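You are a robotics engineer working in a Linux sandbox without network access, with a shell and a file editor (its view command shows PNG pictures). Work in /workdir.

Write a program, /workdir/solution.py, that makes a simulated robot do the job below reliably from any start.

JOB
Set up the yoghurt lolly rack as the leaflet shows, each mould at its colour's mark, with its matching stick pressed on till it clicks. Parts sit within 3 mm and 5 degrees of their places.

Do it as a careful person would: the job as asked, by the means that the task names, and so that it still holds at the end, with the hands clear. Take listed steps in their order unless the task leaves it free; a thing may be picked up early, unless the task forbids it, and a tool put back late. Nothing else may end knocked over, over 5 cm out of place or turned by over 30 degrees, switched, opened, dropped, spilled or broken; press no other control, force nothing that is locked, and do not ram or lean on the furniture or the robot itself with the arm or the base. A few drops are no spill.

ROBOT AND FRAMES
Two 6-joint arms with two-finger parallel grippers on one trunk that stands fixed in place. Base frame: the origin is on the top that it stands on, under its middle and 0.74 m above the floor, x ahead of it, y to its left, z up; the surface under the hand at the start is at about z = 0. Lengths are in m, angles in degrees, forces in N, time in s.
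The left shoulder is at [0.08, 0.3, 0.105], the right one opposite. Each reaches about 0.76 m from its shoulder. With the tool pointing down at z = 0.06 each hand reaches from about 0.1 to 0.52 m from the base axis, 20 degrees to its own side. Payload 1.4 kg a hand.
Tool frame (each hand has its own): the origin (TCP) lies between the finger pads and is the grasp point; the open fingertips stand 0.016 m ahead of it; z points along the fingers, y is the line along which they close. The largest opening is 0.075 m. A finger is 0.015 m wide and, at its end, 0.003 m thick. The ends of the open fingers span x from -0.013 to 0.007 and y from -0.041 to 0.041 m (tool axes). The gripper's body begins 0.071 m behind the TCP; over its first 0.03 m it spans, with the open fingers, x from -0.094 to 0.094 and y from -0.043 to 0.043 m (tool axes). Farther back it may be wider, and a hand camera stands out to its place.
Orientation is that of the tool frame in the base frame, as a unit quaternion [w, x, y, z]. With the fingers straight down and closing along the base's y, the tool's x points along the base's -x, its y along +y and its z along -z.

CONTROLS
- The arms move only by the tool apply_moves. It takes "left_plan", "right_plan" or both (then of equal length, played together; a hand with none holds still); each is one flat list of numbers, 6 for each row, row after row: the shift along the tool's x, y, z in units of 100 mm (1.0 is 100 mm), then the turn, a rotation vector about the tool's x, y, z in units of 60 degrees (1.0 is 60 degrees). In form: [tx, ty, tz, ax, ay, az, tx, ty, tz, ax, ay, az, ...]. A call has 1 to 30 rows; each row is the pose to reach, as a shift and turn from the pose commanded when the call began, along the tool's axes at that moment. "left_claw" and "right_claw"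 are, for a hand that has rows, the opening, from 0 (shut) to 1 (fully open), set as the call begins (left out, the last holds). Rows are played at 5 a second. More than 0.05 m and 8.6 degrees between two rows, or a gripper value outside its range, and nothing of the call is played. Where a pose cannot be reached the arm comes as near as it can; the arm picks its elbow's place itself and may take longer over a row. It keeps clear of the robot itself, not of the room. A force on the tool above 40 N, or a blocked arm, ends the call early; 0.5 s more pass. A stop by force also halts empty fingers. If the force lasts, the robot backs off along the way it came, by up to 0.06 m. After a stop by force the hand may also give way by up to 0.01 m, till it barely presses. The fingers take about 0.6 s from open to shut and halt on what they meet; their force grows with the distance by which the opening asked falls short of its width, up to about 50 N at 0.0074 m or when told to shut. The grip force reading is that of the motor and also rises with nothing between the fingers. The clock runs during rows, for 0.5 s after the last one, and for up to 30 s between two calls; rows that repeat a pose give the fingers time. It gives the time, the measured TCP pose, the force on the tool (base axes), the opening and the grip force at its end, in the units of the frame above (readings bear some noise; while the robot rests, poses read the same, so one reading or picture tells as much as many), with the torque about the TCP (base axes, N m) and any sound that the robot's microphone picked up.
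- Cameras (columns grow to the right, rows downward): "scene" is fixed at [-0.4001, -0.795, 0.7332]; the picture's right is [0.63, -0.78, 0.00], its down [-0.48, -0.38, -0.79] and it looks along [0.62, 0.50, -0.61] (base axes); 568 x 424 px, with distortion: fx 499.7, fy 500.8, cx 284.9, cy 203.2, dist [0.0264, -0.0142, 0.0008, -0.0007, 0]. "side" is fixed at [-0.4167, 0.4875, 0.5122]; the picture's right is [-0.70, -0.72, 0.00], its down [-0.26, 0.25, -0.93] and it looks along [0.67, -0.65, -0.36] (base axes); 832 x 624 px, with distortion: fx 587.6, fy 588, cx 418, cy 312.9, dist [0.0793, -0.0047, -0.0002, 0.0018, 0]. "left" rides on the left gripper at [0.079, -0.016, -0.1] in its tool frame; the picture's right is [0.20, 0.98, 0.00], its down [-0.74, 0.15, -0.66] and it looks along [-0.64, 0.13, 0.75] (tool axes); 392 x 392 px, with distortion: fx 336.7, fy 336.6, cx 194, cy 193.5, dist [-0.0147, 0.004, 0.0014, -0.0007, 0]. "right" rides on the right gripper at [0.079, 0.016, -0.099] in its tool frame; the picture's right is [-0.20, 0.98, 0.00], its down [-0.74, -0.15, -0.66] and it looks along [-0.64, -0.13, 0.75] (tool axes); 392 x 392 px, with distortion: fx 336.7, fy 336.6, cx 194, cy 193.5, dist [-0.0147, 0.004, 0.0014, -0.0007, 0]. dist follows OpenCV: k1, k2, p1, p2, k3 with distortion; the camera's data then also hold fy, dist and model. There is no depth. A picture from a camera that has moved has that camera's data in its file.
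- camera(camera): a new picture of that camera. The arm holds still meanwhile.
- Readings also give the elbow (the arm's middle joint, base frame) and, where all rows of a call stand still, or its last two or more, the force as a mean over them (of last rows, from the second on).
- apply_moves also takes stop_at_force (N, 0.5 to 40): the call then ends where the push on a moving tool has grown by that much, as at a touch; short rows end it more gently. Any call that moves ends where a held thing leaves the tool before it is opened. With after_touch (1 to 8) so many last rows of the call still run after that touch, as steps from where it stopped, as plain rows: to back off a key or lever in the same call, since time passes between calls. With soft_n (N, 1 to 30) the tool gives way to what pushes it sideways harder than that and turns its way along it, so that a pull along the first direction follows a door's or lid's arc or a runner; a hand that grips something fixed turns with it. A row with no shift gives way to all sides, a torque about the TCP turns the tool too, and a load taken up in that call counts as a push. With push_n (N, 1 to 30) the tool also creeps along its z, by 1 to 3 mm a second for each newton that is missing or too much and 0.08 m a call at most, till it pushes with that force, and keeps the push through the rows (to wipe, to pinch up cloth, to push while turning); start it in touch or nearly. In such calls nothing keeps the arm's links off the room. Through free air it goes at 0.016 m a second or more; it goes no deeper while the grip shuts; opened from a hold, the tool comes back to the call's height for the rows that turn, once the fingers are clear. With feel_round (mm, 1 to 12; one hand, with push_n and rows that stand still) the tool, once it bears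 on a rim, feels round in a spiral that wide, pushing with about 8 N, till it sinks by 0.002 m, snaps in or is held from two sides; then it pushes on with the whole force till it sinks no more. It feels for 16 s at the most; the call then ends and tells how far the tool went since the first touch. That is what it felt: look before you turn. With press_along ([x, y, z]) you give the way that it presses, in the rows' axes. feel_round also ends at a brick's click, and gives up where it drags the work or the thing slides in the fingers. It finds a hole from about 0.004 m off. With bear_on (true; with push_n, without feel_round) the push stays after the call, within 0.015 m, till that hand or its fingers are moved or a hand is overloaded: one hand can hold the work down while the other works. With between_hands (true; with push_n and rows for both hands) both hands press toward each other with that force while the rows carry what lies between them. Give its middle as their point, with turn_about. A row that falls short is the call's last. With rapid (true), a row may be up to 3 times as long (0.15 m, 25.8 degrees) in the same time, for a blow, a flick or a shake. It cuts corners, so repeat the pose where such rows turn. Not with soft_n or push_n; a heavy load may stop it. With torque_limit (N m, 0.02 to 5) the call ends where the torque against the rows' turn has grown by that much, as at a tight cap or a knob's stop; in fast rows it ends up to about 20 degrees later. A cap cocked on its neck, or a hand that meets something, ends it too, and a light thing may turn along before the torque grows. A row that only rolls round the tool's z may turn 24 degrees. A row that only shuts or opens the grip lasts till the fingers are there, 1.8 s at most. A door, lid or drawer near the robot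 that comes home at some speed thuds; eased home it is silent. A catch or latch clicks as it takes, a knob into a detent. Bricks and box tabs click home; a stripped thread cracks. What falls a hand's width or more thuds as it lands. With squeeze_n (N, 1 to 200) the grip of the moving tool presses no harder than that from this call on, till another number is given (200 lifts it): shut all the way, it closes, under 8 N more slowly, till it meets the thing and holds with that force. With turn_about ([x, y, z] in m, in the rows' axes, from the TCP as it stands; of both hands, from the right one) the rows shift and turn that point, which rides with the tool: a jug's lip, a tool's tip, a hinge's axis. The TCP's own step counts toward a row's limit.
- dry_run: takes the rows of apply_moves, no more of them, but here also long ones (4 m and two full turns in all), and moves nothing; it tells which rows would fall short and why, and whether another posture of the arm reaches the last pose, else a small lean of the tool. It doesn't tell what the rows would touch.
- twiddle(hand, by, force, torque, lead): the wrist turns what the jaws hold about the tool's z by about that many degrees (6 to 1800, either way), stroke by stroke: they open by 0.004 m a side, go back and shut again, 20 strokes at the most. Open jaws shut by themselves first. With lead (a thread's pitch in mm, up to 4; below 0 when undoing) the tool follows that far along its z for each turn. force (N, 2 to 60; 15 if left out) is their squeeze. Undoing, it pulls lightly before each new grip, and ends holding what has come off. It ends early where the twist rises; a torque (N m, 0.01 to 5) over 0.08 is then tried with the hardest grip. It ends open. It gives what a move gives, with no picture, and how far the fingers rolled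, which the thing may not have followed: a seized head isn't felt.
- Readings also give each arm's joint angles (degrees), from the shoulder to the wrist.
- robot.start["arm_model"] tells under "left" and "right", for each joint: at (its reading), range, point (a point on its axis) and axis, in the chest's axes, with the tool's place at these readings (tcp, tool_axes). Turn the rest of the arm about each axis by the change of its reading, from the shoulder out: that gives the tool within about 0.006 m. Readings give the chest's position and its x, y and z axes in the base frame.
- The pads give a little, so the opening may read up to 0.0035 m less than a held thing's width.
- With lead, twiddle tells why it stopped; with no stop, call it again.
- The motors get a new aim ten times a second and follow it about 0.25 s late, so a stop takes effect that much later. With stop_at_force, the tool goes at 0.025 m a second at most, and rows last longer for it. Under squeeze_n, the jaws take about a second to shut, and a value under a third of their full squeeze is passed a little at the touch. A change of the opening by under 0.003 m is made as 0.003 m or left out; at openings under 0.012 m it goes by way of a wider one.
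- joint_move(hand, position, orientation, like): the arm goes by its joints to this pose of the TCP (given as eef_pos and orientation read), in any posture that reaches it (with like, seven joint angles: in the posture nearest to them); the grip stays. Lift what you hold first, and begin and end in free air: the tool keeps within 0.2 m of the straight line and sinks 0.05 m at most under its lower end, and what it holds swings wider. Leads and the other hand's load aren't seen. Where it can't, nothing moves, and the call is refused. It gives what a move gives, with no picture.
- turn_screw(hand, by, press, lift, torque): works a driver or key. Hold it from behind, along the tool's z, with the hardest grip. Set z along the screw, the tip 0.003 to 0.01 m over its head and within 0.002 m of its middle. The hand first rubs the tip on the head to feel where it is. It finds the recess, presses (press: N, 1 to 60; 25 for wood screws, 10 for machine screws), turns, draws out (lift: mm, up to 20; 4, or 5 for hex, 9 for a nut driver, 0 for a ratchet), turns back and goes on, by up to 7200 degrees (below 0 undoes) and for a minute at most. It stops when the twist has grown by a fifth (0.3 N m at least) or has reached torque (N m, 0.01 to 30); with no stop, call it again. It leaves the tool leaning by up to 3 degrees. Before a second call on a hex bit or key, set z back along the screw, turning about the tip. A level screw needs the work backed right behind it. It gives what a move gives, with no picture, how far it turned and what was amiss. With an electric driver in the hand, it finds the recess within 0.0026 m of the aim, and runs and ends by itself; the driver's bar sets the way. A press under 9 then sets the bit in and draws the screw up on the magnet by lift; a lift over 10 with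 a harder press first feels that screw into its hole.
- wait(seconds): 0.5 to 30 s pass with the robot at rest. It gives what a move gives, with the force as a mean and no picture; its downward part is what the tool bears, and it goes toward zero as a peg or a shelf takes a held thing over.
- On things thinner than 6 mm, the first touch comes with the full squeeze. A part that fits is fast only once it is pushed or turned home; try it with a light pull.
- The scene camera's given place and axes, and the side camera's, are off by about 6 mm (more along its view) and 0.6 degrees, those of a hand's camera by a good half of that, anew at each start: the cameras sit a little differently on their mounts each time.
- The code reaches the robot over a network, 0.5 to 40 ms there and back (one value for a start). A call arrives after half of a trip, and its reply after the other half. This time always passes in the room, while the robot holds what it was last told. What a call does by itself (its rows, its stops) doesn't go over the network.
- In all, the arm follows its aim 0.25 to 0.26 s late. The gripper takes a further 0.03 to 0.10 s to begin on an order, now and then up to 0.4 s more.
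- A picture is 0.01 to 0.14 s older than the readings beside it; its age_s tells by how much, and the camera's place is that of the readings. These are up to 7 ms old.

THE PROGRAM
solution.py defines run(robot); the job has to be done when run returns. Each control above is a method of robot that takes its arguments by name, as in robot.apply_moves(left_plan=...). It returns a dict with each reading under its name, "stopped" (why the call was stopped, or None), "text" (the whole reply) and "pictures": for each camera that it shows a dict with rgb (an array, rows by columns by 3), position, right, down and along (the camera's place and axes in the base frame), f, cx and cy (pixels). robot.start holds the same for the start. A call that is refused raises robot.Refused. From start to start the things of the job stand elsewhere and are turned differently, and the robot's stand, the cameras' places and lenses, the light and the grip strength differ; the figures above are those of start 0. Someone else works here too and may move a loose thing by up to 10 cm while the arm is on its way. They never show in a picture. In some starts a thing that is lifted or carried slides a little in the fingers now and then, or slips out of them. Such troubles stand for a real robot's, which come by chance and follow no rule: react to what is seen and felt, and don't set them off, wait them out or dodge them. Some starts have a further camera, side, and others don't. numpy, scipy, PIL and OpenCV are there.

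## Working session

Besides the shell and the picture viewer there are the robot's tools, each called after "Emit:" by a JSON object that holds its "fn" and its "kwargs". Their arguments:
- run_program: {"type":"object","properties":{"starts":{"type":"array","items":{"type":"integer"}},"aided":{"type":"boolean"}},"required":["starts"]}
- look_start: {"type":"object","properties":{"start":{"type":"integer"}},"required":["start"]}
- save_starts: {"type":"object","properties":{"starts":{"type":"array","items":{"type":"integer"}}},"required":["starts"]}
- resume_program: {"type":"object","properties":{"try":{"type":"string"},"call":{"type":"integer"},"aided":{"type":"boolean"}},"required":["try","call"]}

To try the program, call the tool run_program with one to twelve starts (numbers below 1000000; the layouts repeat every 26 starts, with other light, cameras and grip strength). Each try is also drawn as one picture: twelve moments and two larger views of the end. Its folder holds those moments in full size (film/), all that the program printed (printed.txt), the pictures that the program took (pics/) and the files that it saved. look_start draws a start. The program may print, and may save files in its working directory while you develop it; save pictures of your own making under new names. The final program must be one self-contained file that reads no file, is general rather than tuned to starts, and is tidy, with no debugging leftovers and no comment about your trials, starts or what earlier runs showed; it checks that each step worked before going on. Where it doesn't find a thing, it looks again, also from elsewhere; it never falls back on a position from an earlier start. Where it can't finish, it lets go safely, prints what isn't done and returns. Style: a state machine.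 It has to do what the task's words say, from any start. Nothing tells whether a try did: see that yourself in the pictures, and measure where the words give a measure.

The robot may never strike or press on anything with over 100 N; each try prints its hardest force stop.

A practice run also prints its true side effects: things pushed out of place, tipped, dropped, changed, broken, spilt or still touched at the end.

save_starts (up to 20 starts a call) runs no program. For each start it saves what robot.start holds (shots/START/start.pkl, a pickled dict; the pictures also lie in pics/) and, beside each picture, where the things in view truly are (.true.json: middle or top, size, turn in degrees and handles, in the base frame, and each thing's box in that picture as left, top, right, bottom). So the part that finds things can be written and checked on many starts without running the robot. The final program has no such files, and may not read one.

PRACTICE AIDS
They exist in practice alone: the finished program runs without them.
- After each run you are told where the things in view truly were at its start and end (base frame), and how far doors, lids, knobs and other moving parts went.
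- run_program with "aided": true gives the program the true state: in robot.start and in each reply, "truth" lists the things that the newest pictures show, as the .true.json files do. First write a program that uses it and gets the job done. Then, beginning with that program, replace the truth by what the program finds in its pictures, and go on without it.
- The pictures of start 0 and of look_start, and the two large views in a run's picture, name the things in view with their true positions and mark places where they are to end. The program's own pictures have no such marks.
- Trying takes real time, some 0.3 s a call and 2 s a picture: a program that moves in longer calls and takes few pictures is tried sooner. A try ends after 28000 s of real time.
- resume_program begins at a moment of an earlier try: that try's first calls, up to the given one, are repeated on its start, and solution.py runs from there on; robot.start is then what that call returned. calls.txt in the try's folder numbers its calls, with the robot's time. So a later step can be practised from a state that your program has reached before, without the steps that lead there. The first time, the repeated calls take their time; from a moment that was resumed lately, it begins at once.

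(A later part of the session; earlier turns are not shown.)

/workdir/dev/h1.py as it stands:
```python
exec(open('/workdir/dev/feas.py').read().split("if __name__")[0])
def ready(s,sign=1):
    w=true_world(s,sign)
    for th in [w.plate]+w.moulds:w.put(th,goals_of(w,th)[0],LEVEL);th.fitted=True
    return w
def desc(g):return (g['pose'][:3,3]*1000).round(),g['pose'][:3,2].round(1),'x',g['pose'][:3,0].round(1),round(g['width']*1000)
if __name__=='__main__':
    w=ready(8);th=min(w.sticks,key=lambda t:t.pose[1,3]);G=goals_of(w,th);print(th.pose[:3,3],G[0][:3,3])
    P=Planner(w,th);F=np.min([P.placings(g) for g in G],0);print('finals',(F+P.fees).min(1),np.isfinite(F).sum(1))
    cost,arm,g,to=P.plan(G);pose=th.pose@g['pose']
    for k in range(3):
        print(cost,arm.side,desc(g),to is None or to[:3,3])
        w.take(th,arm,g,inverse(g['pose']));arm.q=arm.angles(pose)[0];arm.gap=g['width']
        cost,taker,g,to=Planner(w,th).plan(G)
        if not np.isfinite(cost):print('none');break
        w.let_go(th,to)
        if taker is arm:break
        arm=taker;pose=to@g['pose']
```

```bash
cd /workdir && cat src/70_job.py | tail -n +421; cat src/60_motion.py
```

```text
        if not thing.fit and not thing.shown_in(self.examine([thing], [arm])[0]) and not thing.fitted:
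            thing.misses = SURELY_GONE
        thing.clicked |= bool(pressed and driver.clicked)
        thing.fitted = (thing.kind != "stick" or thing.clicked) and self.in_place(thing)
        if self.support and not thing.fitted:
            self.failures[thing].append((arm, self.grasp["pose"]))
        print(thing.name, "rests", (to_twist(inverse(pose) @ thing.pose) / spread(1, 1)).round(1), thing.clicked, thing.fitted, thing.lost)  # DEV
        return self.choose

    def recover(self):
        """Gets the hand clear. A part that is still held is carried anew or, at last, set down."""
        thing, arm, driver, world = self.thing, self.arm, self.driver, self.world
        if not arm:
            return self.choose
        self.setbacks += 1
        self.failures[thing].append((arm, self.grasp["pose"]))
        giver = world.other(arm)
        if giver.offering:
            world.take(thing, giver, *giver.offering)
            self.arm, self.grasp = giver, thing.grasp
            driver.withdraw(arm, arm.gap + OPEN_BY)
            driver.park(arm)
            arm = giver
        if arm.held:
            driver.grip(arm, 0, SQUEEZE[thing.kind])
            if arm.gap > EMPTY and self.setbacks < MOST_SETBACKS:
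                if self.caught():
                    return self.loosen
                driver.slide(arm, shift(z=np.clip(FREE_HEIGHT[thing.kind] - thing.pose[Z, 3], 0, 0.07)) @ arm.pose())
                driver.rise(arm)
                return self.carry
            if arm.gap > EMPTY:
                driver.slide(arm, shift(z=-thing.pose[Z, 3]) @ arm.pose(), stop_at_force=TOUCH)
            world.let_go(thing, thing.pose)
            thing.misses = SURELY_GONE
        if driver.space(arm).lowest(arm.q[None])[0] < TALLEST_PART + 0.03:
            driver.withdraw(arm, max(arm.gap, self.grasp["width"] + OPEN_BY))
        driver.rise(arm)
        return self.choose

    def inspect(self):
        """Looks the rack over; what is not as it should be is done again."""
        world = self.world
        outer = [thing for thing in world.moulds + world.sticks if thing.fitted and not world.buried(thing)]
        if outer:
            self.examine(outer, world.arms, 3)
        wrong = [thing for thing in outer if not self.in_place(thing)]
        print("inspect", [t.name for t in wrong], [(round(difference(world.nearest_goal(t), t.pose)[0] / MM, 1), t.misses) for t in outer])  # DEV
        for thing in wrong:
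            thing.fitted = False
        return self.choose if wrong else self.finish

    def finish(self):
        for arm in self.world.arms:
            self.driver.park(arm)
        return self.report

    def report(self):
        undone = [thing.name for thing in self.parts if not thing.fitted]
        print("Not done: " + ", ".join(undone) if undone else "The rack is set up.")


def run(robot):
    Job(robot).run()


# --------------------------------------------------------------------------
# Moving the arms and taking pictures.
# --------------------------------------------------------------------------

ROW_SHIFT, ROW_TURN, MOST_ROWS = 0.04, 7 * DEG, 30
ARMS_APART = 0.08


class Trouble(Exception):
    """A step did not go as planned."""


class NoWay(Trouble):
    """There is no clear path to a posture."""


class Driver:
    def __init__(self, robot, world):
        self.robot, self.world = robot, world
        self.outlooks = {arm: Outlooks(world, arm) for arm in world.arms}
        self.latest = {}  # each arm's newest view
        self.clicked = False  # a push fit has been heard to snap

    def play(self, arm, poses, **options):
        """Plays rows that lead through these poses, given as the motors would read them."""
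        rows = [to_twist(inverse(arm.reading) @ pose) for pose in poses]
        plan = [float(number) for row in rows for number in np.r_[row[3:] * 10, row[:3] / (60 * DEG)]]
        reply = self.robot.apply_moves(**{arm.side + "_plan": plan}, **options)
        arm.read(reply)
        return self.listen(reply)

    def listen(self, reply):
        self.clicked |= any(sound in str(reply.get("heard")) for sound in ("snap", "click"))
        return reply

    def grip(self, arm, gap, squeeze=200):
        return self.play(arm, [arm.reading] * 2, squeeze_n=squeeze,
                         **{arm.side + "_claw": float(min(gap / OPEN, 1))})

    def follow(self, arm, route, pace=1.0):
        """Moves through these postures, easing in and out of each."""
        poses = []
        for a, b in zip(route, route[1:]):
            fine = arm.ideal_pose(np.linspace(a, b, 25))
            lengths = np.r_[0, np.cumsum([max(np.divide(difference(*pair), (ROW_SHIFT, ROW_TURN))) + 1e-9
                                          for pair in zip(fine, fine[1:])])]
            steps = np.r_[0.5, np.ones(int(lengths[-1] / pace)), 0.5]
            shares = np.interp(np.cumsum(steps) / steps.sum(), lengths / lengths[-1], np.linspace(0, 1, 25))
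            poses += list(arm.ideal_pose(a + shares[:, None] * (b - a)))
        poses.append(poses[-1])
        for first in range(0, len(poses), MOST_ROWS):
            if first:
                arm.reading = poses[first - 1]
            reply = self.play(arm, poses[first:first + MOST_ROWS])
            if reply["stopped"] or "leant on" in reply["text"]:
                raise Trouble(f"the {arm.side} arm was stopped: {reply['stopped'] or 'it met something'}")

    def space(self, arm, **options):
        load = load_of(arm.held, arm.held.grip) if arm.held else None
        return Space(self.world, arm, arm.gap, load, **options)

    def go(self, arm, q):
        """Goes to a posture by a clear path, for which the other arm may have to make way."""
        other = self.world.other(arm)
        if travel(arm.q, q) < 2 * MM:
            return
        space = self.space(arm, alone=True)
        if space.clearance(q[None])[0] < 0: print("goal clearance", space.clearance(q[None]) / MM)  # DEV
        route = space.path(arm.q, q) if space.clearance(q[None])[0] > -5 * MM else None
        if route and not other.offering and not self.make_way(other, postures_along(route, 0.05)):
            space = self.space(arm)
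            route = space.path(arm.q, q) if space.clearance(q[None])[0] > -10 * MM else None
        if not route:
            raise NoWay(f"no way for the {arm.side} arm")
        self.follow(arm, route, 0.7 if arm.held else 1.0)
        if exceeds(arm.pose(), arm.pose(q), 0.05, 20 * DEG):
            raise Trouble(f"the {arm.side} arm fell short")

    def make_way(self, arm, route):
        """Takes an arm out of the other's route; returns whether it is then well clear."""
        other, space = self.world.other(arm), self.space(arm)
        postures = np.vstack([arm.q, PARKED[space.clearance(PARKED) > MARGIN]])
        apart = arm.distances(postures, other, route)
        for index in np.argsort(0.02 * travel(postures, arm.q) - np.minimum(apart, ARMS_APART))[:5]:
            if index == 0:
                break
            way = space.path(arm.q, postures[index])
            if way:
                self.follow(arm, way)
                return apart[index] > ARMS_APART / 2
        return apart[0] > ARMS_APART / 2

    def park(self, arm):
        """Draws an arm in and turns it a little away from the other, if there is a way."""
        postures = PARKED[self.space(arm).clearance(PARKED) > MARGIN]
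        aim = np.r_[np.sign(arm.foot[1, 3]) * 25 * DEG, HOME[1:]]
        for index in np.argsort(travel(postures, aim))[:3]:
            with contextlib.suppress(NoWay):
                return self.go(arm, postures[index])

    def rise(self, arm):
        """Gains some room above the parts."""
        space = self.space(arm)
        lacking = TALLEST_PART + 0.09 - space.lowest(arm.q[None])[0]
        if lacking > 0.02:
            self.follow(arm, [arm.q, space.hover(arm.pose(), min(lacking, 0.09))], 0.7)

    def withdraw(self, arm, gap):
        """Opens the hand, and draws it back from what was between the fingers."""
        self.grip(arm, gap)
        self.slide(arm, arm.pose() @ shift(z=-APPROACH))

    def slide(self, arm, pose, step=8 * MM, **options):
        """Moves the tool straight to a pose near by."""
        here = arm.pose()
        distance, angle = difference(here, pose)
        count = min(int(max(distance / step, angle / (3 * DEG))) + 1, MOST_ROWS - 1)
        q, _ = arm.angles(np.array([between(here, pose, share) for share in np.arange(count + 1) / count]), 3)
        q = np.vstack([q[1:], q[-1]]) + arm.q - q[0]
        reply = self.play(arm, arm.ideal_pose(q), **options)
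        arm.strain = arm.strain + q[-1] - arm.q
        return reply

    def relax(self, arm):
        """Takes back the strain, so that the hand rests on what it has pressed."""
        self.play(arm, arm.ideal_pose(arm.q - np.outer([0.25, 0.5, 0.75, 1, 1], arm.strain)))

    def settle(self, arm, pose, tolerance=0.7 * MM):
        """Slides to a pose in free air, and corrects for the joints' friction."""
        for _ in range(4):
            distance, angle = difference(arm.pose(), pose)
            if distance < tolerance and angle < tolerance / 0.12:
                break
            if self.slide(arm, pose)["stopped"]:
                raise Trouble(f"the {arm.side} hand met something")

    def look(self, arm):
        """Takes a picture, and fits all known things that it should show."""
        world = self.world
        view = world.add_view(self.listen(self.robot.camera(camera=arm.side))["pictures"][arm.side], arm)
        arm.q, arm.reading = view.q, arm.ideal_pose(view.q)
        self.latest[arm] = view
        world.update(view)
        return view

    def shown(self, view, camera, points, blockers):
        """How well a camera in this pose shows each of the points; a hidden one counts for little."""
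        quality = Outlooks.quality(view, camera[None], points)[0]
        return quality * np.where(Boxes(blockers).hide(camera[:3, 3], points), 0.2, 1)

    def look_at(self, arms, points, needs, but=()):
        """Takes the picture that shows the needed points best; returns it and how well it does."""
        room, options = self.world.boxes(but), []
        wanted = np.argsort(-needs * (1 + np.random.default_rng(0).random(len(needs))))[:160]
        for arm in arms:
            q = self.outlooks[arm].free if self.world.leaflet.place else self.outlooks[arm].fenced
            cameras = arm.pose(q) @ arm.mount
            effort = 1 + 0.7 * travel(q, arm.q)
            gains = Outlooks.quality(self.latest[arm], cameras, points[wanted]) @ needs[wanted] / effort
            order, space = np.argsort(-gains)[:1500], self.space(arm, alone=True)
            order = order[(space.clearance(q[order]) > 15 * MM) & (space.lowest(q[order]) > TALLEST_PART + 0.02)]
            blockers = room + self.world.other(arm).boxes()
            options += [(self.shown(self.latest[arm], cameras[index], points, blockers) @ needs / effort[index],
                         arm, q[index]) for index in order[:30]]
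        for _, arm, q in best_of(options, 8):
            try:
                self.go(arm, q)
            except NoWay:
                continue
            view = self.look(arm)
            return view, self.shown(view, view.pose, points, room + view.arm_boxes)
        raise Trouble("no posture to look from")
```

```bash
cd /workdir && cat src/55_grasps.py src/50_paths.py
```

```text
# --------------------------------------------------------------------------
# Grasps, and plans that bring a part to its goal: straight there, or with a
# new grasp after a stopover on the table or in the other hand.
# --------------------------------------------------------------------------

APPROACH = 30 * MM  # the straight way in to a grasp, and out of it
OPEN_BY, RELEASE_BY = 14 * MM, 7 * MM
STOPOVER_COST, HANDOVER_COST = 3.0, 3.0
SKEWS = [0] + [6] * 3 + [12] * 8 + [18] * 24  # degrees, for the rounds of a search for a pick
INSERTION = {"plate": 24 * MM, "mould": 59 * MM, "stick": 61 * MM}
STOPOVERS = {"mould": [rest for rest, _, _ in RESTS["mould"][:2]], "stick": [rest for rest, _, _ in RESTS["stick"][1:3]]}
ACROSS, ALONG, UPRIGHT = shift(), turn(Z, np.pi / 2), turn(X, np.pi / 2)  # how the jaws close

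# The tool's pose in a part's axes, the width between the pads, a cost, whether the grasp
# is fit to put the part into the rack, and how askew the jaws come at it for want of room.
GRASP = np.dtype([("pose", float, (4, 4)), ("width", float), ("cost", float), ("exact", bool),
                  ("skew", float, (4, 4))])


def grasps(point, jaws, width, depths, cost, exact=False, leans=None):
    """Grasps at a point, which lies so deep behind the fingertips, at many leans."""
    leans = leans or (range(-120, 121, 6) if exact else range(-180, 180, 8))
    return np.array([
        (shift(*np.multiply(point, MM)) @ jaws @ turn(Z, flip) @ turn(Y, np.pi + lean * DEG)
         @ shift(z=(depth - 16) * MM), width * MM, cost + (depths[0] - depth) / 20, exact, shift())
        for depth in depths for flip in (0, np.pi) for lean in leans], GRASP)


GRASPS = {
    "plate": np.concatenate([grasps((x, 0, 4), ACROSS, 58, [11], abs(x) / 25, True, range(-40, 41, 8))
                             for x in (0, -20, 20, -40, 40)]),
    "mould": np.concatenate([
        grasps((0, 0, 70), ACROSS, 26, [13], 0, True), grasps((0, 0, 76), ACROSS, 27, [9], 0.3, True),
        grasps((0, 0, 70), ALONG, 47, [13], 0, True), grasps((0, 0, 76), ALONG, 48, [9], 0.3, True),
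        grasps((0, 0, 45), ALONG, 43, [9], 0.7), grasps((0, 0, 45), ACROSS, 24, [13], 0.7),
        grasps((0, 0, 18), ALONG, 40, [7], 0.7), grasps((0, 0, 18), ACROSS, 21, [13], 0.7)]),
    "stick": np.concatenate([
        grasps((0, 0, 24), ACROSS, 8, [13], 0, True), grasps((0, 0, 29), ACROSS, 8, [7], 0.4, True),
        grasps((0, 0, 24), ALONG, 21, [13], 0, True), grasps((0, 0, 28), ALONG, 21, [10, 6], 0.3, True),
        grasps((0, 0, 34), ACROSS, 8, [6], 1.2, True), grasps((0, 0, 34), ALONG, 21, [6], 1.2, True),
        grasps((0, 0, 1.8), ALONG, 55.6, [10, 5], 1), grasps((0, 0, -32), ACROSS, 3.4, [13], 0.2),
        grasps((0, 0, -24), ALONG, 12, [9, 5], 0.8), grasps((0, 0, -42), ALONG, 12, [8], 1.2),
        *[grasps((x, 0, -1.4), UPRIGHT, 10, [3], 2) for x in (-18, 18)]]),
}


def meeting_poses(count=2500):
    """Poses in the air between the arms, turned every way."""
    random = np.random.default_rng(0)
    spots = random.uniform((0.22, -0.12, 0.19), (0.38, 0.12, 0.3), (count, 3))
    yaw, roll = random.uniform(-np.pi, np.pi, (2, count))
    return shift(*spots.T) @ turn(Z, yaw) @ turn(X, np.arccos(random.uniform(-1, 1, count))) @ turn(Z, roll)


MEETINGS = meeting_poses()


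def load_of(thing, grip):
    balls = BALLS[thing.kind]
    return np.c_[apply(grip, balls[:, :3]), balls[:, 3]]


def lift_of(thing, pose):
    """How far a part has to rise straight up before it is free."""
    return INSERTION[thing.kind] if pose[Z, Z] > 0.7 else 12 * MM


def crowding(first, second):
    """What it costs for two hands to be this near each other, for each pair of their poses."""
    a, b = (apply(poses, ROUGH_HAND[:, :3]).reshape(-1, 3).astype(np.float32) for poses in (first, second))
    apart = np.sqrt(np.abs((a ** 2).sum(1)[:, None] + (b ** 2).sum(1) - 2 * a @ b.T))
    apart = apart.reshape(len(first), len(ROUGH_HAND), len(second), len(ROUGH_HAND))
    radii = ROUGH_HAND[:, 3].astype(np.float32)
    room = ((apart - radii[:, None, None]).min(1) - radii).min(2)
    return np.where(room > 2 * MM, 3 * ramp(room, 18 * MM, 2 * MM), np.inf)


def cheapest(options):
    return min(options, key=lambda option: option[0].min())


class Planner:
    """Plans for one part. Costs are arrays with a row for each arm and a column for each grasp."""

    def __init__(self, world, thing, failures=(), choice=None):
        self.world, self.thing, self.grasps = world, thing, GRASPS[thing.kind].copy() if choice is None else choice
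        if thing.holder:
            self.grasps = np.append(self.grasps, thing.grasp)
            self.grasps["pose"][-1] = inverse(thing.grip)
            self.grasps["width"][-1] = np.clip(thing.grasp["width"], thing.holder.gap, thing.holder.gap + 5 * MM)
        self.none = np.full((len(world.arms), len(self.grasps)), np.inf)
        self.random = np.random.default_rng(len(failures))
        self.fees = np.tile(self.grasps["cost"], (len(world.arms), 1))
        for arm, pose in failures:  # grasps like one that has failed give way to others
            likeness = (self.grasps["pose"][:, :3, :3] * pose[:3, :3]).sum((1, 2))
            self.fees[world.arms.index(arm)] += 1.2 * ramp(likeness, 1 + 2 * np.cos(15 * DEG), 3)

    def costs(self, pose, stroke, opening, before, skews=shift(), more=()):
        """Adds what it costs to take each grasp at this pose and move by the stroke; infinite if it cannot be done."""
        costs, poses = self.none.copy(), pose @ self.grasps["pose"] @ skews
        for arm, row, earlier in zip(self.world.arms, costs, before):
            chosen = np.flatnonzero(np.isfinite(earlier) & arm.angles(poses, 0)[1])
            tools = poses[chosen]
            tools = np.stack([tools, tools @ shift(z=-APPROACH / 2), tools @ shift(z=-APPROACH),
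                              shift(*stroke / 2) @ tools, shift(*stroke) @ tools], 1)
            q, possible = arm.angles(tools, 1)
            possible = possible.all(1) & (np.abs(q - q[:, :1]).max((1, 2)) < 1)
            widths = self.grasps["width"][chosen]
            for width in np.unique(widths[possible]):
                these = possible & (widths == width)
                entering = Space(self.world, arm, min(width + opening, OPEN), but=[self.thing],
                                 more=[*self.thing.boxes(pose), *more], alone=True)
                leaving = Space(self.world, arm, width, but=[self.thing], alone=True)
                room = np.minimum(entering.clearance(q[these, :3].reshape(-1, 6)).reshape(-1, 3).min(1),
                                  leaving.clearance(q[these, 3:].reshape(-1, 6)).reshape(-1, 2).min(1))
                fold = beside_upper_arm(arm.chain(q[these], LINKS), HAND_EXTREMES).min(1)
                row[chosen[these]] = (np.where(room > 1 * MM, 2 * ramp(room, 3.5 * MM, 1 * MM), np.inf)
                                      + 1.5 * ramp(slack(q[these]).min(1), 8 * DEG, 0)
                                      + 6 * ramp(fold, 76 * MM, 52 * MM))
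        return costs + before

    def picks(self, pose, before, skews=shift()):
        return self.costs(pose, lift_of(self.thing, pose) * UP, OPEN_BY, before, skews)

    def obstructed(self, goal):
        """Whether a stray part lies where this one has to go in."""
        balls = np.vstack([load_of(self.thing, shift(z=height) @ goal) for height in (0, 0.03, 0.06)])
        strays = [other for other in self.world.moulds + self.world.sticks
                  if other is not self.thing and not other.missing and not other.fitted]
        return any((Boxes(stray.boxes()).distances(balls[:, :3]) < balls[:, 3] - 3 * MM).any() for stray in strays)

    def placings(self, goal):
        if self.obstructed(goal):
            return self.none
        leans = np.arccos(np.clip(-self.grasps["pose"][:, Z, Z], -1, 1))
        downward = -(self.grasps["pose"] @ self.world.arms[0].mount)[:, Z, Z]  # of the camera's view
        costs = (leans / (50 * DEG)) ** 2 + 1.5 * ramp(downward, 0.5, 0.05)
        before = np.where(self.grasps["exact"], costs, self.none)
        return self.costs(goal, INSERTION[self.thing.kind] * UP, RELEASE_BY, before)

    def passes(self, onward):
        """What it should cost to go on from each grasp, if the other hand takes the part over."""
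        costs, poses = self.none.copy(), self.grasps["pose"]
        for row, later in zip(costs, (onward + self.fees)[::-1] if self.thing.colour else ()):
            chosen = np.flatnonzero(later < later.min() + 2.5)
            chosen = chosen[::len(chosen) // 120 + 1]
            row[:] = (crowding(poses, poses[chosen]) + later[chosen]).min(1, initial=np.inf)
        return costs + HANDOVER_COST

    def starts(self):
        """The grasps in which the part can leave where it is."""
        best = self.none.copy()
        if self.thing.holder:
            best[self.world.arms.index(self.thing.holder), -1] = 0
        for degrees in SKEWS:
            if best.min() < 1 + degrees / 4:
                break
            angles = self.random.normal(size=(2, len(self.grasps))) * degrees * DEG
            skews = turn(X, angles[0]) @ turn(Z, angles[1])
            costs = self.picks(self.thing.pose, self.fees + np.hypot(*angles) / (6 * DEG), skews)
            better = costs.min(0) < best.min(0)
            best[:, better], self.grasps["skew"][better] = costs[:, better], skews[better]
        return best

    def bounds(self, poses, costs):
        """A quick lower bound on the cost of using any of the grasps at each of the poses."""
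        best = np.full(len(poses), np.inf)
        heights = apply(poses[0] @ self.grasps["pose"], HAND_EXTREMES[:, :3])[..., 2] - HAND_EXTREMES[:, 3]
        for arm, row in zip(self.world.arms, np.where(heights.min(1) > 2 * MM, costs, np.inf)):
            chosen = np.argsort(row)[:min(np.isfinite(row).sum(), 40)]
            _, possible = arm.angles(shift(z=0.02) @ poses[:, None] @ self.grasps["pose"][chosen], 0)
            best = np.minimum(best, np.where(possible, row[chosen], np.inf).min(1, initial=np.inf))
        return best

    def free_spots(self, rest):
        """Poses in which the part could rest on the table, and how cramped it is there."""
        world = self.world
        spots = grid(world.leaflet.pose, (-0.6, 0.6), (-0.5, 0.1), 0.035)
        spots = spots[(spots[:, 0] > 0.08) & world.within_reach(spots, 0.52)]
        room = Boxes(world.boxes([self.thing])).distances(np.c_[spots, np.full(len(spots), 0.01)]).min(0)
        least = 0.055 if rest[Z, Z] > 0.9 else 0.07
        spots, room = spots[room > least], room[room > least]
        angles = np.arange(0, 360, 20) * DEG
        poses = flat(spots[:, :1], spots[:, 1:], angles) @ rest
        return poses.reshape(-1, 4, 4), np.repeat(ramp(room, least + 0.05, least), len(angles))

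    def stopovers(self, starts, onward, goal):
        """Options to set the part down on the table, and to take it anew."""
        onward, options = onward + self.fees, []
        limit = onward.min() + 4 * STOPOVER_COST
        for rest, flip in itertools.product(STOPOVERS[self.thing.kind], (shift(), HALF_TURN)):
            poses, cramped = self.free_spots(rest @ flip)
            detours = cramped + np.linalg.norm(poses[:, :3, 3] - goal[:3, 3], axis=1) + STOPOVER_COST
            bounds = self.bounds(poses, starts) + detours + np.minimum(self.bounds(poses, onward), limit)
            for index in np.argsort(bounds + 2 * self.random.random(len(poses)))[:30]:
                costs = self.picks(poses[index], starts) if np.isfinite(bounds[index]) else self.none
                if np.isfinite(costs).any():
                    later = min(self.picks(poses[index], onward).min(), limit)
                    options.append((costs + detours[index] + later, poses[index]))
            if options:
                break
        return options

    def handovers(self, onward):
        """Options for the other hand to take the held part."""
        thing, giver = self.thing, self.thing.holder
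        q, _ = giver.angles(MEETINGS @ inverse(thing.grip))
        chosen = np.flatnonzero(slack(q) > 10 * DEG)
        space = Space(self.world, giver, giver.gap, load_of(thing, thing.grip), alone=True)
        chosen = chosen[space.clearance(q[chosen]) > 25 * MM]
        before = onward + self.fees + HANDOVER_COST + crowding(self.grasps["pose"][-1:], self.grasps["pose"])
        before[self.world.arms.index(giver)] = np.inf
        before[before > before.min() + 2.5] = np.inf
        efforts = travel(q[chosen], giver.q) + self.random.random(len(chosen))
        order = chosen[np.argsort(self.bounds(MEETINGS[chosen], before) + efforts)[:60]] if len(chosen) else ()
        options = ((self.costs(MEETINGS[at], 0 * UP, OPEN_BY, before, more=giver.boxes(q[at])), MEETINGS[at])
                   for at in order)
        return itertools.islice((option for option in options if np.isfinite(option[0]).any()), 6)

    def plan_stopover(self):
        """Like `plan`, for a part that is only to be set down somewhere."""
        options = self.stopovers(self.starts(), np.zeros(self.none.shape), self.thing.pose)
        return self.first_move(options or [(self.none, None)])

    def first_move(self, options):
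        costs, pose = cheapest(options)
        arm, grasp = np.unravel_index(costs.argmin(), costs.shape)
        return costs.min(), self.world.arms[arm], self.grasps[grasp], pose

    def plan(self, goals, setbacks=0):
        """The next move of the cheapest plan: its cost, the arm, the grasp and where the part goes.

        The more setbacks there have been, the sooner the part is set down for a new grasp.
        """
        starts, placings = self.starts(), [self.placings(goal) for goal in goals]
        options = [(starts + costs, goal) for costs, goal in zip(placings, goals)]
        finals = np.min(placings, 0)
        passes = self.passes(finals)
        passes = np.minimum(passes, self.passes(passes))
        if not self.thing.holder:
            options.append((starts + passes, None))
        elif (starts + passes).min() < (starts + finals).min():
            options += self.handovers(np.minimum(finals, passes))
        options = [(costs + setbacks ** 2, pose) for costs, pose in options]
        if self.thing.colour and cheapest(options)[0].min() > starts.min() + STOPOVER_COST + 1.5:
            options += self.stopovers(starts, np.minimum(finals, passes), goals[0])
        return self.first_move(options)


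# --------------------------------------------------------------------------
# Room to move in, paths through it, and postures to look from.
# --------------------------------------------------------------------------

HOME = np.array([0, -30, 98, 78, 0, 0]) * DEG  # drawn in, high up
PARKED = np.array([(swing, *shape, 0, 0) for swing in range(-125, 126, 25)
                   for shape in ((-30, 98, 78), (-48, 118, 70), (-15, 45, 70))]) * DEG
JOINT_REACH = np.array([0.4, 0.5, 0.4, 0.25, 0.18, 0.1])  # how far each joint swings the hand
TABLE = box((6000, 6000, 100), (0, 0, -50))
ROOMY = 30 * MM  # clearances are not measured beyond this
MARGIN = 15 * MM  # what a path keeps from all things, except near its ends
WRIST_AHEAD = 30 * MM  # of the first axis, on which the arm cannot be steered
UPPER_ARM_RADIUS = 40 * MM
TALLEST_PART = 0.105  # what stands on the table stays below this
FENCE = 0.245  # an arm stays this near to its foot until the leaflet and the wall are known


class Space:
    """The clearance of an arm with this opening, and with a load (balls in the tool's axes)."""

    def __init__(self, world, arm, gap, load=None, but=(), more=(), alone=False):
        self.arm, self.fenced, other = arm, world.leaflet.place is None, world.other(arm)
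        shunned = STAND[1:] + ([] if self.fenced else world.leaflet.boxes()[2:])
        boxes = world.boxes(but, arm) + [TABLE, *more]
        if other.offering:
            boxes += other.boxes()
        elif not alone:
            shunned += other.boxes() + (other.held.boxes() if other.held else [])
        boxes += [(pose, half, radius + 0.015) for pose, half, radius in shunned]
        self.boxes = Boxes(boxes + [(arm.foot @ pose, half, radius) for pose, half, radius in FOOT])
        self.bodies = arm.bodies(gap) + ([] if load is None else [(6, load)])
        self.floor = -1.0

    def clearance(self, q):
        if len(q) > 800:
            return np.concatenate([self.clearance(half) for half in np.array_split(q, 2)])
        frames = self.arm.frames(q)
        room = np.minimum(ROOMY, (inverse(frames[0]) @ frames[4])[:, X, 3] - WRIST_AHEAD)
        for link, balls in self.bodies:
            middle = balls[:, :3].mean(0)
            extent = (np.linalg.norm(balls[:, :3] - middle, axis=1) + balls[:, 3]).max()
            points, radii = apply(frames[link], balls[:, :3]), balls[:, 3]
            near = self.boxes.distances(points.mean(1)) < extent + ROOMY
            near[-len(FOOT):] &= link > 1
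            chosen, postures = np.nonzero(near)
            np.minimum.at(room, postures, (self.boxes.distances(points[postures], chosen) - radii).min(1))
            if link == 6:
                room = np.minimum(room, beside_upper_arm(frames, balls) - UPPER_ARM_RADIUS)
                room = np.minimum(room, (points[..., 2] - radii).min(1) - self.floor)
            if self.fenced:
                out = np.linalg.norm(points[..., :2] - self.arm.foot[:2, 3], axis=-1) + radii
                room = np.minimum(room, FENCE + 0.015 - out.max(1))
        return room

    def lowest(self, q):
        """The height of the lowest point of the hand and its load."""
        pose = self.arm.pose(q)
        return np.min([(apply(pose, balls[:, :3])[..., 2] - balls[:, 3]).min(-1)
                       for link, balls in self.bodies if link == 6], 0)

    def free(self, a, b, margin):
        """Whether the straight way between two postures keeps a margin, which is a function of them."""
        line = postures_along([a, b], 0.012)
        return all((self.clearance(part) > margin(part)).all() for part in (line[2::5], line) if len(part))

    def path(self, start, goal):
        """Postures from start to goal, above the parts and roomy if that can be done; None if there are none."""
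        ends = np.array([start, goal])
        room, floor = self.clearance(ends) - 1.5 * MM, min(TALLEST_PART, self.lowest(ends).min() - MARGIN - 3 * MM)
        found = None
        for self.floor, widening, most in ((floor, 0.15, MARGIN), (-1.0, 0.15, MARGIN), (-1.0, 0.02, MARGIN / 3)):
            known = {}

            def margin(q):
                return np.minimum(most, (room + widening * travel(q[:, None], ends)).min(1))

            def passable(a, b):
                key = a.tobytes() + b.tobytes()
                if key not in known:
                    known[key] = self.free(a, b, margin)
                return known[key]

            likely = (route for route in likely_routes(start, goal) if all(map(passable, route, route[1:])))
            found = found or next(likely, None) or explore(start, goal, passable)
        return found

    def hover(self, pose, height):
        """A roomy posture about this far above or behind a pose, from which it is a short way in."""
        outward = np.arctan2(*(pose[:2, 3] - self.arm.foot[:2, 3])[::-1])
        at = flat(*pose[:2, 3], outward, pose[2, 3])
        poses = np.array([shift(z=height * share * up) @ at @ turn(Y, -lean * DEG) @ inverse(at)
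                          @ pose @ shift(z=-height * share * (1 - up))
                          for share in (1, 0.6, 0.3) for lean in (0, 8, 18) for up in (1, 0.5, 0)])
        goal, _ = self.arm.angles(pose)
        q, possible = self.arm.angles(poses)
        room = np.where(possible, self.clearance(q), -1)
        margin = min(self.clearance(goal[None])[0] - 1.5 * MM, 5 * MM)
        for index in np.argsort(-np.minimum(room, 18 * MM) + np.arange(len(q)) * 1e-4):
            if room[index] > margin and self.free(q[index], goal, lambda _: margin):
                return q[index]
        return goal

    def aside(self, pose):
        """The roomiest posture a hand's width to the side of a pose."""
        poses = np.array([shift(z=up) @ pose @ shift(y=side) for up in (0, 0.04) for side in (0.08, -0.08)] + [pose])
        q, possible = self.arm.angles(poses)
        return q[np.where(possible, np.minimum(self.clearance(q), MARGIN), -1).argmax()]


def travel(a, b):
    """About how far the hand goes between two postures."""
    return np.linalg.norm((a - b) * JOINT_REACH, axis=-1)


def postures_along(route, step):
    return np.vstack([np.linspace(a, b, int(travel(a, b) / step) + 2) for a, b in zip(route, route[1:])])


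def likely_routes(start, goal):
    """The straight way and those that draw the arm in, the shortest first."""
    ups = [[end + share * np.r_[0, HOME[1:4] - end[1:4], 0, 0] for share in (0.15, 0.4, 1)]
           + [np.r_[end[0], HOME[1:]]] for end in (start, goal)]
    vias = [[]] + [[via] for via in ups[0] + ups[1]] + [[a, b] for a in ups[0] for b in ups[1]]
    return sorted(([start, *via, goal] for via in vias), key=lambda route: sum(map(travel, route, route[1:])))


def explore(start, goal, passable):
    """Grows a tree of postures from either end till they meet; returns the route, cut short, or None."""
    middle, trees = (start + goal + np.r_[start[0] + goal[0], 2 * HOME[1:]]) / 4, ([[start]], [[goal]])
    aims = np.clip(np.random.default_rng(0).normal(middle, 0.6, (300, 6)), LOWER_LIMITS, UPPER_LIMITS)
    for index, aim in enumerate(aims):
        tree, other = trees[index % 2], trees[1 - index % 2]
        branch = tree[travel(np.array([branch[-1] for branch in tree]), aim).argmin()]
        q = branch[-1] + (aim - branch[-1]) * min(1, (0.15, 0.08, 0.03)[index % 3] / travel(branch[-1], aim))
        if not passable(branch[-1], q):
            continue
        tree.append(branch + [q])
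        meeting = other[travel(np.array([branch[-1] for branch in other]), q).argmin()]
        if passable(q, meeting[-1]):
            return cut_short((tree[-1] + meeting[::-1])[::-1 if index % 2 else 1], passable)
    return None


def cut_short(route, passable):
    if len(route) < 3:
        return route
    farthest = next((index for index in range(len(route) - 1, 1, -1) if passable(route[0], route[index])), 1)
    return route[:1] + cut_short(route[farthest:], passable)


class Outlooks:
    """Many postures of an arm from which its camera looks at the table."""

    def __init__(self, world, arm):
        random = np.random.default_rng(1)
        q = random.uniform(LOWER_LIMITS, UPPER_LIMITS, (150000, 6))
        q[:, 1] = random.uniform(-55, 55, len(q)) * DEG
        q[:, 3] = random.uniform(115, 200, len(q)) * DEG - q[:, 1] - q[:, 2]
        q = q[np.abs(q[:, 3]) < UPPER_LIMITS[3]]
        cameras = arm.ideal_pose(q) @ arm.given_mount
        q = q[(cameras[:, 2, 2] < -0.5) & (cameras[:, 2, 3] > 0.17)]
        self.fenced = q[Space(world, arm, OPEN, alone=True).clearance(q) > 15 * MM]
        self.free = np.vstack([self.fenced[:1000], q[:5000]])

    @staticmethod
    def quality(view, cameras, points):
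        """How well each camera pose would show each point, from 0 to 1, if nothing is in between."""
        seen = apply(inverse(cameras), points)
        pixels, distance = view.project(seen), np.linalg.norm(seen, axis=-1)
        clear = cv2.distanceTransform(np.pad(~view.covered, 1).astype(np.uint8), cv2.DIST_L2, 3)[1:-1, 1:-1]
        around = clear[view.index(pixels)] * distance / view.focal[0] * (seen[..., 2] > 0.08)
        steep = (cameras[:, None, 2, 3] - points[:, 2]) / distance
        return ramp(around, 0.015, 0.05) * ramp(distance, 1.0, 0.25) * ramp(steep, 0.25, 0.75)
```

```bash
cd /workdir && cat dev/sh2.py | head -60; cat dev/hooks.py | head -80; cat dev/summ.py
```

```text
exec(open('/workdir/dev/h1.py').read().split('\nif __name__')[0])
import resource
rss=lambda:resource.getrusage(resource.RUSAGE_SELF).ru_maxrss//1024
def one(w,th,k=0):
    t0=time.time();cost,*m=plan_shove(w,th,[(w.arms[0],shift(z=9)@turn(X,1))]*k)
    if not np.isfinite(cost):print('NONE',rss());return
    arm,g,d=m;a=th.pose@g['pose'];f=arm.foot[:2,3];sk=np.arccos(np.abs(g['pose'][:3,1]).max())/DEG
    print('%.1f r%.3f d%s lean%.0f w%.0f skew%.0f bite%.2f tip%s close%s (%.0fs %dMB)'%(cost,np.linalg.norm(th.pose[:2,3]-f),(d[:2]*1000).round(),np.arccos(-a[2,2])/DEG,g['width']*1000,sk,1-(g['cost']-sk/15)/6,(apply(g['pose'],(0,0,.012))*1000).round(),g['pose'][:3,1].round(1),time.time()-t0,rss()),flush=True)
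w=ready(11);th=min(w.sticks,key=lambda t:np.linalg.norm(t.pose[:2,3]-[.7,-.51]));one(w,th);one(w,th,1)
th=min(w.sticks,key=lambda t:np.linalg.norm(t.pose[:2,3]-[.756,-.24]));one(w,th);one(w,th,1)
for xy,yaw,r in(((.759,-.228),-129,3),((.77,-.237),-131,1),((.785,-.247),-132,1)):
    w.put(th,flat(*xy,yaw*DEG)@RESTS['stick'][r][0],LEVEL);one(w,th)
for s,kind,xy,yaws in((14,'mould',(.5,-.76),(120,300)),(3,'stick',(.739,-.505),(0,60,120,180))):
    for yaw in yaws:
        w=ready(s);th=w.sticks[0] if kind=='stick' else w.moulds[0];th.fitted=False
        w.put(th,flat(*xy,yaw*DEG)@RESTS[kind][1][0],LEVEL);print(s,yaw,end=' ');one(w,th)


# ---- development only: everything goes to files, little to the reply ----
import pickle, time, traceback, os, builtins
_T = open('trace.txt', 'w'); _LOG = []; _JOB = []
def print(*a):
    builtins.print(len(_LOG) - 1, *a, file=_T, flush=True)
_now = lambda: len(_LOG) - 1
class Logged:
    def __init__(s, robot):
        s.robot, s.start, s.Refused = robot, robot.start, robot.Refused; _LOG.append(('start', {}, robot.start))
    def __getattr__(s, name):
        f = getattr(s.robot, name)
        def call(**k):
            r = f(**k); c = dict(r)
            c['pictures'] = {n: {**p, 'rgb': cv2.imencode('.png', np.ascontiguousarray(p['rgb']))[1]} for n, p in r.get('pictures', {}).items()}
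            _LOG.append((name, k, c)); return r
        return call
def _wrap(name):
    f = getattr(Job, name)
    def g(s):
        print('>', name, s.thing and s.thing.name, s.arm and s.arm.side[0], _LOG[-1][2].get('time_s')); return f(s)
    g.__name__ = name; setattr(Job, name, g)
for _n in 'survey locate reach take carry align lower ease loosen press release recover inspect finish shove'.split():
    if hasattr(Job, _n): _wrap(_n)
def run(robot):
    r = Logged(robot); t = time.time(); c = time.process_time(); job = None
    try: job = Job(r); job.run()
    except Exception: print(traceback.format_exc()); builtins.print(traceback.format_exc()[-400:])
    finally:
        pickle.dump(_LOG, open('log.pkl', 'wb')); pickle.dump(_SNAP, open('snap.pkl', 'wb'))
        builtins.print('fitted', job and sum(t.fitted for t in job.world.things), 'calls', len(_LOG), 'wall %.0f cpu %.0f' % (time.time() - t, time.process_time() - c))
exec(open('/workdir/dev/lib.py').read())
import re,collections
for run in sys.argv[1:]:
    L=raw_log(run);lines=open(f'/workdir/runs/{run}/trace.txt').read().splitlines()
    heard=[(i,str(r.get('heard'))) for i,(n,k,r) in enumerate(L) if r.get('heard')]
    print('==',run,'t=%d'%L[-1][2].get('time_s',0),'calls',len(L),'heard',' '.join(f'{i}:{h}' for i,h in heard))
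    st=collections.Counter(re.sub(r'[\d.]+','#',str(r.get('stopped')))[:50] for n,k,r in L if r.get('stopped'))
    mf=max((np.linalg.norm(r[s+'_contact_force']),i) for i,(n,k,r) in enumerate(L) for s in('left','right') if s+'_contact_force' in r)
    print('   stops',dict(st),'max force %.0f at %d'%mf)
    for l in lines:
        if re.match(r'\d+ (\w+: |in hand search|Not done|Traceback|> ease|> loosen)',l) or re.search(r'rests .* False \w+$',l) and False:print('  ',l[:140])
    seq=[]
    for l in lines:
        m=re.match(r'(\d+) (\w+) (\w+) rests (.*) (\w+) (\w+) (\w+)$',l)
        if m:seq.append(f"{m[1]}{m[2][:2]}{m[3][0].upper()}{'' if m[6]=='True' else '-'}")
        m=re.match(r'(\d+) plate rests',l)
        if m:seq.append(m[1]+'P')
    print('  ',' '.join(seq))
```

```bash
cd /workdir && cat src/40_world.py
```

```text
# --------------------------------------------------------------------------
# What is known of the room. The arms' errors and the places of the things are
# adjusted together, so that they explain all pictures taken so far.
# --------------------------------------------------------------------------

LEVEL = spread((0.1, 0.1, 30), (50, 50, 0.2))  # how well a resting place is known, in room axes
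ROUGHLY_LEVEL = spread((4, 4, 30), (50, 50, 2))
PICTURE_NOISE = spread(0.12, 0.4)  # of an arm's pose, beyond its modelled errors
FIT_NOISE = spread(0.12, 0.15)
NUDGE = spread(0.5, 0.8)  # what a thing may have moved by unnoticed
JUST_PUT = spread((2, 2, 3), (2, 2, 3))
PUSHED = spread((4, 4, 6), (6, 6, 4))
# How well a grip is known, in the tool's axes: once seen, just taken, and after a slip.
HOLDS = (spread(0.15, 0.15), spread((0.8, 1.5, 0.8), (0.8, 0.5, 0.8)), spread((5, 10, 5), (6, 1, 7)))
PICTURES_KEPT = 18
SURELY_GONE = 3  # misses


class Place:
    """Where a thing rests for a while. Its twists are in room axes, about its origin."""

    def __init__(self, pose, doubt):
        self.pose, self.first_guess, self.doubt = pose, pose, doubt
        self.columns = None

    def drift(self):
        turned = to_twist(self.pose @ inverse(self.first_guess))[:3]
        return np.r_[turned, self.pose[:3, 3] - self.first_guess[:3, 3]]


class Thing:
    def __init__(self, kind, colour=None):
        self.kind, self.colour = kind, colour
        self.name = f"{colour} {kind}" if colour else kind
        self.model = model_of(kind, colour)
        self.place = None  # while it rests somewhere known
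        self.holder = self.grasp = None  # while it is held: the arm, and the grasp that it took
        self.grip = None  # its pose in the tool's axes
        self.fit = None  # the latest good one
        self.misses = 0  # how many pictures in a row should have shown it, and did not
        self.fitted = False  # it sits where it belongs
        self.clicked = False  # a stick has snapped onto its mould

    @property
    def pose(self):
        return self.holder.pose() @ self.grip if self.holder else self.place.pose

    @property
    def lost(self):
        return self.misses >= (SURELY_GONE if self.fitted else 1)

    @property
    def missing(self):
        return not self.holder and (self.lost or not self.place)

    def shown_in(self, view):
        return self.fit is not None and self.fit.view is view

    def seen_in(self, view):
        """Its pose as this view shows it, or else as all views do."""
        return self.fit.room_pose() if self.shown_in(view) else self.pose

    def boxes(self, pose=None):
        pose = self.pose if pose is None else pose
        return [(pose @ part, half, radius) for part, half, radius in BOXES[self.kind]]


class World:
    def __init__(self, start):
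        self.arms = [Arm(side, start) for side in ("left", "right")]
        self.plate, self.base, self.rest, self.block, self.leaflet = (
            Thing(kind) for kind in ("plate", "base", "rest", "block", "leaflet"))
        self.moulds = [Thing("mould", colour) for colour in COLOURS]
        self.sticks = [Thing("stick", colour) for colour in COLOURS]
        self.things = [self.plate, self.base, self.rest, self.block, self.leaflet,
                       *self.moulds, *self.sticks]
        for index, arm in enumerate(self.arms):
            arm.columns = np.arange(ERROR_COUNT) + index * ERROR_COUNT
        self.views, self.places = [], []
        self.covariance = np.diag(np.tile(ERROR_SPREAD, 2) ** 2)

    def put(self, thing, pose, doubt, fit=None):
        """Gives a thing a new place, near this pose and as the fit shows it."""
        former, thing.place, thing.fit, thing.misses = thing.place, Place(pose, doubt), None, 0
        thing.place.columns = len(self.covariance) + np.arange(6)
        self.places.append(thing.place)
        self.covariance = np.pad(self.covariance, (0, 6))
        self.covariance[-6:, -6:] = np.diag(np.minimum(doubt, spread(4, 5)) ** 2)
        if fit:
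            thing.place.pose, thing.fit = fit.room_pose(), fit
            self.record(fit, thing.place)
            self.adjust(2)
        if thing is self.plate and thing.fitted:  # the rack moves as a whole
            for part in [self.base] + [part for part in self.moulds + self.sticks if part.fitted]:
                self.put(part, thing.pose @ inverse(former.pose) @ part.pose, JUST_PUT)

    def support_of(self, thing):
        if thing.kind == "stick":
            return self.moulds[COLOURS.index(thing.colour)]
        return self.plate if thing.kind == "mould" else self.base

    def goals(self, thing):
        """The poses in which a part sits as the leaflet shows."""
        support = self.support_of(thing)
        support = self.goals(support)[0] if thing.clicked else support.pose
        if thing.kind == "plate":
            goal = support @ shift(z=PLATE_ON_POSTS)
            return [goal if goal[:3, X] @ self.leaflet.pose[:3, X] > 0 else goal @ HALF_TURN]
        goal = support @ (shift(z=MOULD_HEIGHT) if thing.kind == "stick"
                          else shift(SLOTS[thing.colour], 0, POCKET_FLOOR - PLATE_ON_POSTS))
        return [goal, goal @ HALF_TURN]

    def nearest_goal(self, thing):
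        return min(self.goals(thing), key=lambda goal: difference(goal, thing.pose)[1])

    def buried(self, thing):
        """Whether a thing is mostly hidden by the part that has been put on it."""
        return any((part.fitted or part.clicked) and self.support_of(part) is thing
                   for part in (self.plate, *self.sticks))

    def other(self, arm):
        return self.arms[arm is self.arms[0]]

    def take(self, thing, arm, grasp, grip):
        arm.held, thing.holder, thing.grasp, thing.place = thing, arm, grasp, None
        thing.grip, thing.fit, thing.misses, thing.fitted, arm.offering = grip, None, 0, False, None

    def let_go(self, thing, pose, doubt=JUST_PUT, fit=None):
        thing.holder.held, thing.holder = None, None
        self.put(thing, pose, doubt, fit)

    def hold_out(self, thing, view):
        """From now on a held part counts as resting in the air, where this view shows it."""
        thing.holder.offering = thing.grasp, thing.grip
        self.let_go(thing, thing.pose, PUSHED, thing.fit if thing.shown_in(view) else None)

    def aim_error(self, view):
        """How far off the direction of a view may be."""
        slopes, columns = view.jacobian[:3], view.arm.columns
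        return np.sqrt(np.trace(slopes @ self.covariance[np.ix_(columns, columns)] @ slopes.T))

    def on_table(self, points):
        depth = apply(inverse(self.leaflet.pose), points)[..., 1] if self.leaflet.place else 0
        return (depth < 0.22) & (depth > -0.65) & self.within_reach(points[..., :2], 0.85)

    def promise(self, points):
        """How likely a thing is to lie at each of these points: most of all in the open, near the rack."""
        if not self.leaflet.place:
            return np.ones(len(points))
        furniture = [part for thing in (self.leaflet, self.block) if thing.place for part in thing.boxes()]
        free = Boxes(furniture).distances(points).min(0) > 0
        nearness = ramp(np.linalg.norm(points - self.rest.pose[:3, 3], axis=1), 0.75, 0.5)
        return self.on_table(points) * (0.05 + 0.95 * free * nearness)

    def within_reach(self, spots, reach):
        return np.min([np.linalg.norm(spots - arm.foot[:2, 3], axis=-1) for arm in self.arms], 0) < reach

    def boxes(self, but=(), mover=None):
        """The room's furniture, the robot's stand, and all things at rest."""
        boxes = STAND + [(arm.foot @ pose, half, radius) for arm in self.arms if arm is not mover
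                         for pose, half, radius in FOOT]
        return boxes + [part for thing in self.things if thing.place and thing not in but
                        for part in thing.boxes()]

    def blockers(self, view, thing):
        but = (thing, self.rest, self.base) if thing is self.plate else (thing,)
        held = view.arm.held.boxes() if view.arm.held not in (None, thing) else []
        return Boxes(self.boxes(but) + held + view.arm_boxes)

    def slopes(self, view, pose):
        """How a pose in the view changes with the camera's twist and with that of its place."""
        return -adjoint(inverse(pose) @ view.pose), adjoint(inverse(rotation_of(pose)))

    def fit_at(self, view, thing, pose, doubt=None):
        """Fits a thing at its place or, given a doubt, at a pose that is only supposed."""
        by_camera, by_place = self.slopes(view, pose)
        slopes, columns = by_camera @ view.jacobian, view.arm.columns
        if doubt is None:
            slopes, columns, doubt = np.c_[slopes, by_place], np.r_[columns, thing.place.columns], NUDGE
        covariance = (slopes @ self.covariance[np.ix_(columns, columns)] @ slopes.T
                      + by_camera * PICTURE_NOISE ** 2 @ by_camera.T + by_place * doubt ** 2 @ by_place.T)
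        return Fit(view, thing.model, inverse(view.pose) @ pose, covariance,
                   self.blockers(view, thing), self.coloured(view, thing.colour, thing))

    def coloured(self, view, colour, but=None):
        """The pixels in which the known things of a colour should show."""
        mask = np.zeros(view.size[::-1], np.uint8)
        for thing in self.things:
            if colour and thing is not but and (thing.holder or thing.place and not thing.lost):
                pieces = MARKS[colour] if thing is self.plate else PIECES[thing.kind] if thing.colour == colour else []
                mask |= shadow(view, thing.pose, pieces) if pieces else 0
        return mask

    def fit_held(self, view, thing, grip, doubt):
        slopes = adjoint(inverse(grip))
        return Fit(view, thing.model, inverse(view.arm.mount) @ grip, slopes * doubt ** 2 @ slopes.T,
                   self.blockers(view, thing), self.coloured(view, thing.colour, thing), bool(thing.colour))

    def sight_held(self, view, thing):
        """Fits the thing in the hand that took the picture, supposing no more slip than it takes."""
        *fits, slipped = (self.fit_held(view, thing, thing.grip, doubt) for doubt in HOLDS[thing.fit is None:])
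        best = max(fit.share for fit in fits)
        fit = next((fit for fit in fits if fit.good(max(best - 0.12, 0.45))), fits[-1])
        if slipped.good(max(0.7, fit.share + 0.2) if fit.good(0.45) else 0.6):
            fit = slipped
        thing.misses = int(fit.absent() and slipped.absent())
        if fit.good(0.6 if fit.lenient else 0.5):
            thing.fit, thing.grip = fit, view.arm.mount @ fit.pose
        return fit

    def add_view(self, picture, arm):
        view = View(picture, arm, self.other(arm).boxes() + arm.boxes()[:len(LINK_BALLS[0][1])])
        earlier = [other for other in self.views if other.arm is arm and abs(other.gap - view.gap) < 0.02]
        self.views.append(view)
        for old in self.views[:-PICTURES_KEPT]:
            old.forget_picture()
        if arm.held is None and len(earlier) < 4:
            columns, slopes = arm.columns[MOUNT], adjoint(arm.mount)
            covariance = slopes @ self.covariance[np.ix_(columns, columns)] @ slopes.T
            fit = Fit(view, Outline(finger_pieces(view.gap), "dark"), inverse(arm.mount),
                      covariance + np.diag(spread(0.3, 0.5) ** 2))
            if fit.good(0.45):
                self.record(fit, None)
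                self.adjust()
        view.cover_gripper()
        self.mask_wood(view)
        return view

    def mask_wood(self, view):
        for thing in (self.block, self.rest):
            if thing.place:
                view.discount_wood(shadow(view, shift(), [corners_of(part) for part in thing.boxes()]))

    def record(self, fit, place):
        """Keeps a fit of the thing at this place, or of the fingers, for the adjustment."""
        noise = FIT_NOISE * (1 if place else 3)
        blur = np.eye(6) + fit.root[:, :6] * noise ** 2 @ fit.root[:, :6].T
        root = np.linalg.solve(np.linalg.cholesky(blur), fit.root)
        fit.view.sightings.append((place, inverse(fit.pose), root))
        fit.view.weight = None

    def sight(self, view, thing):
        """Looks for a thing at its place; returns the fit, good or not."""
        fit = self.fit_at(view, thing, thing.place.pose)
        if fit.good() and not any(place is thing.place for place, _, _ in view.sightings):
            self.record(fit, thing.place)
            thing.fit, thing.misses = fit, 0
        return fit

    def update(self, view):
        """Fits the things that a new view should show."""
        if view.arm.held:
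            self.sight_held(view, view.arm.held)
        fits = {}
        for thing in self.things:
            if thing.place and thing.model and not self.buried(thing):
                fits[thing] = self.sight(view, thing)
                if fits[thing].good() and self.aim_error(view) > 0.7 * DEG:
                    self.adjust(2)
        for thing, fit in fits.items():
            if not fit.good(0.7) and not self.follow(view, thing, fit):
                thing.misses += fit.absent()
        if view.sightings:
            self.adjust()

    def follow(self, view, thing, fit):
        """Moves a thing to where a close view shows it far better than at its place."""
        awaited = view.arm.held and self.support_of(view.arm.held) is thing
        if thing is self.leaflet or thing.colour and thing.fitted and not awaited:
            return False
        if thing is self.plate and any(part.fitted and part.shown_in(view) for part in self.moulds + self.sticks):
            return False
        if fit.count < 50 or fit.pose[2, 3] > 0.35 or self.aim_error(view) > 0.4 * DEG:
            return False
        on_the_level = thing.place.doubt is LEVEL or not thing.colour
        doubt = LEVEL if on_the_level else PUSHED
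        wider = self.fit_at(view, thing, thing.pose, np.minimum(doubt, PUSHED))
        better = wider.good(max(0.75, fit.share + 0.25 if fit.surprise < 5 else 0)) and wider.count >= 50
        if better:
            view.sightings = [sighting for sighting in view.sightings if sighting[0] is not thing.place]
            self.put(thing, thing.pose, doubt, wider)
        return better

    def equations(self, view):
        """A view's whitened misfits, their slopes, and the unknowns that these belong to."""
        count = len(view.sightings)
        misfits, slopes = np.zeros(6 * count), np.zeros((6 * count, ERROR_COUNT + 6 * count))
        shared, columns = np.zeros((6 * count, 6)), [view.arm.columns]
        for index, (place, back, root) in enumerate(view.sightings):
            rows = slice(6 * index, 6 * index + 6)
            if place:
                by_camera, by_place = self.slopes(view, place.pose)
                pose, shared[rows] = inverse(view.pose) @ place.pose, root[:, :6] @ by_camera
                slopes[rows, :ERROR_COUNT] = shared[rows] @ view.jacobian
                slopes[rows, ERROR_COUNT + rows.start:][:, :6] = root[:, :6] @ by_place
            else:
                pose = inverse(view.arm.mount)
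                slopes[rows, MOUNT] = -root[:, :6] @ adjoint(view.arm.mount)
            columns.append(place.columns if place else np.full(6, -1))
            misfits[rows] = root @ np.r_[to_twist(back @ pose), 1]
        whiten = np.linalg.inv(np.linalg.cholesky(np.eye(6 * count) + shared * PICTURE_NOISE ** 2 @ shared.T))
        columns = np.concatenate(columns)
        return whiten @ misfits, whiten @ slopes[:, columns >= 0], columns[columns >= 0]

    def adjust(self, rounds=1):
        doubts = np.concatenate([ERROR_SPREAD] * 2 + [place.doubt for place in self.places])
        for _ in range(rounds):
            drifts = [arm.errors - USUAL_ERRORS for arm in self.arms] + [p.drift() for p in self.places]
            normal, gradient = np.diag(doubts ** -2.0), np.concatenate(drifts) / doubts ** 2
            for view in self.views:
                if view.sightings:
                    misfits, slopes, columns = self.equations(view)
                    view.weight = 1 / (1 + np.mean(misfits ** 2) / 4) if view.weight else 1.0
                    normal[np.ix_(columns, columns)] += view.weight * slopes.T @ slopes
                    gradient[columns] += view.weight * slopes.T @ misfits
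            self.covariance = np.linalg.inv(normal)
            step = -self.covariance @ gradient
            for arm in self.arms:
                arm.set_errors(arm.errors + step[arm.columns])
            for place in self.places:
                place.pose = shift(*place.pose[:3, 3]) @ from_twist(step[place.columns]) @ rotation_of(place.pose)
            for view in self.views:
                view.refresh()
```

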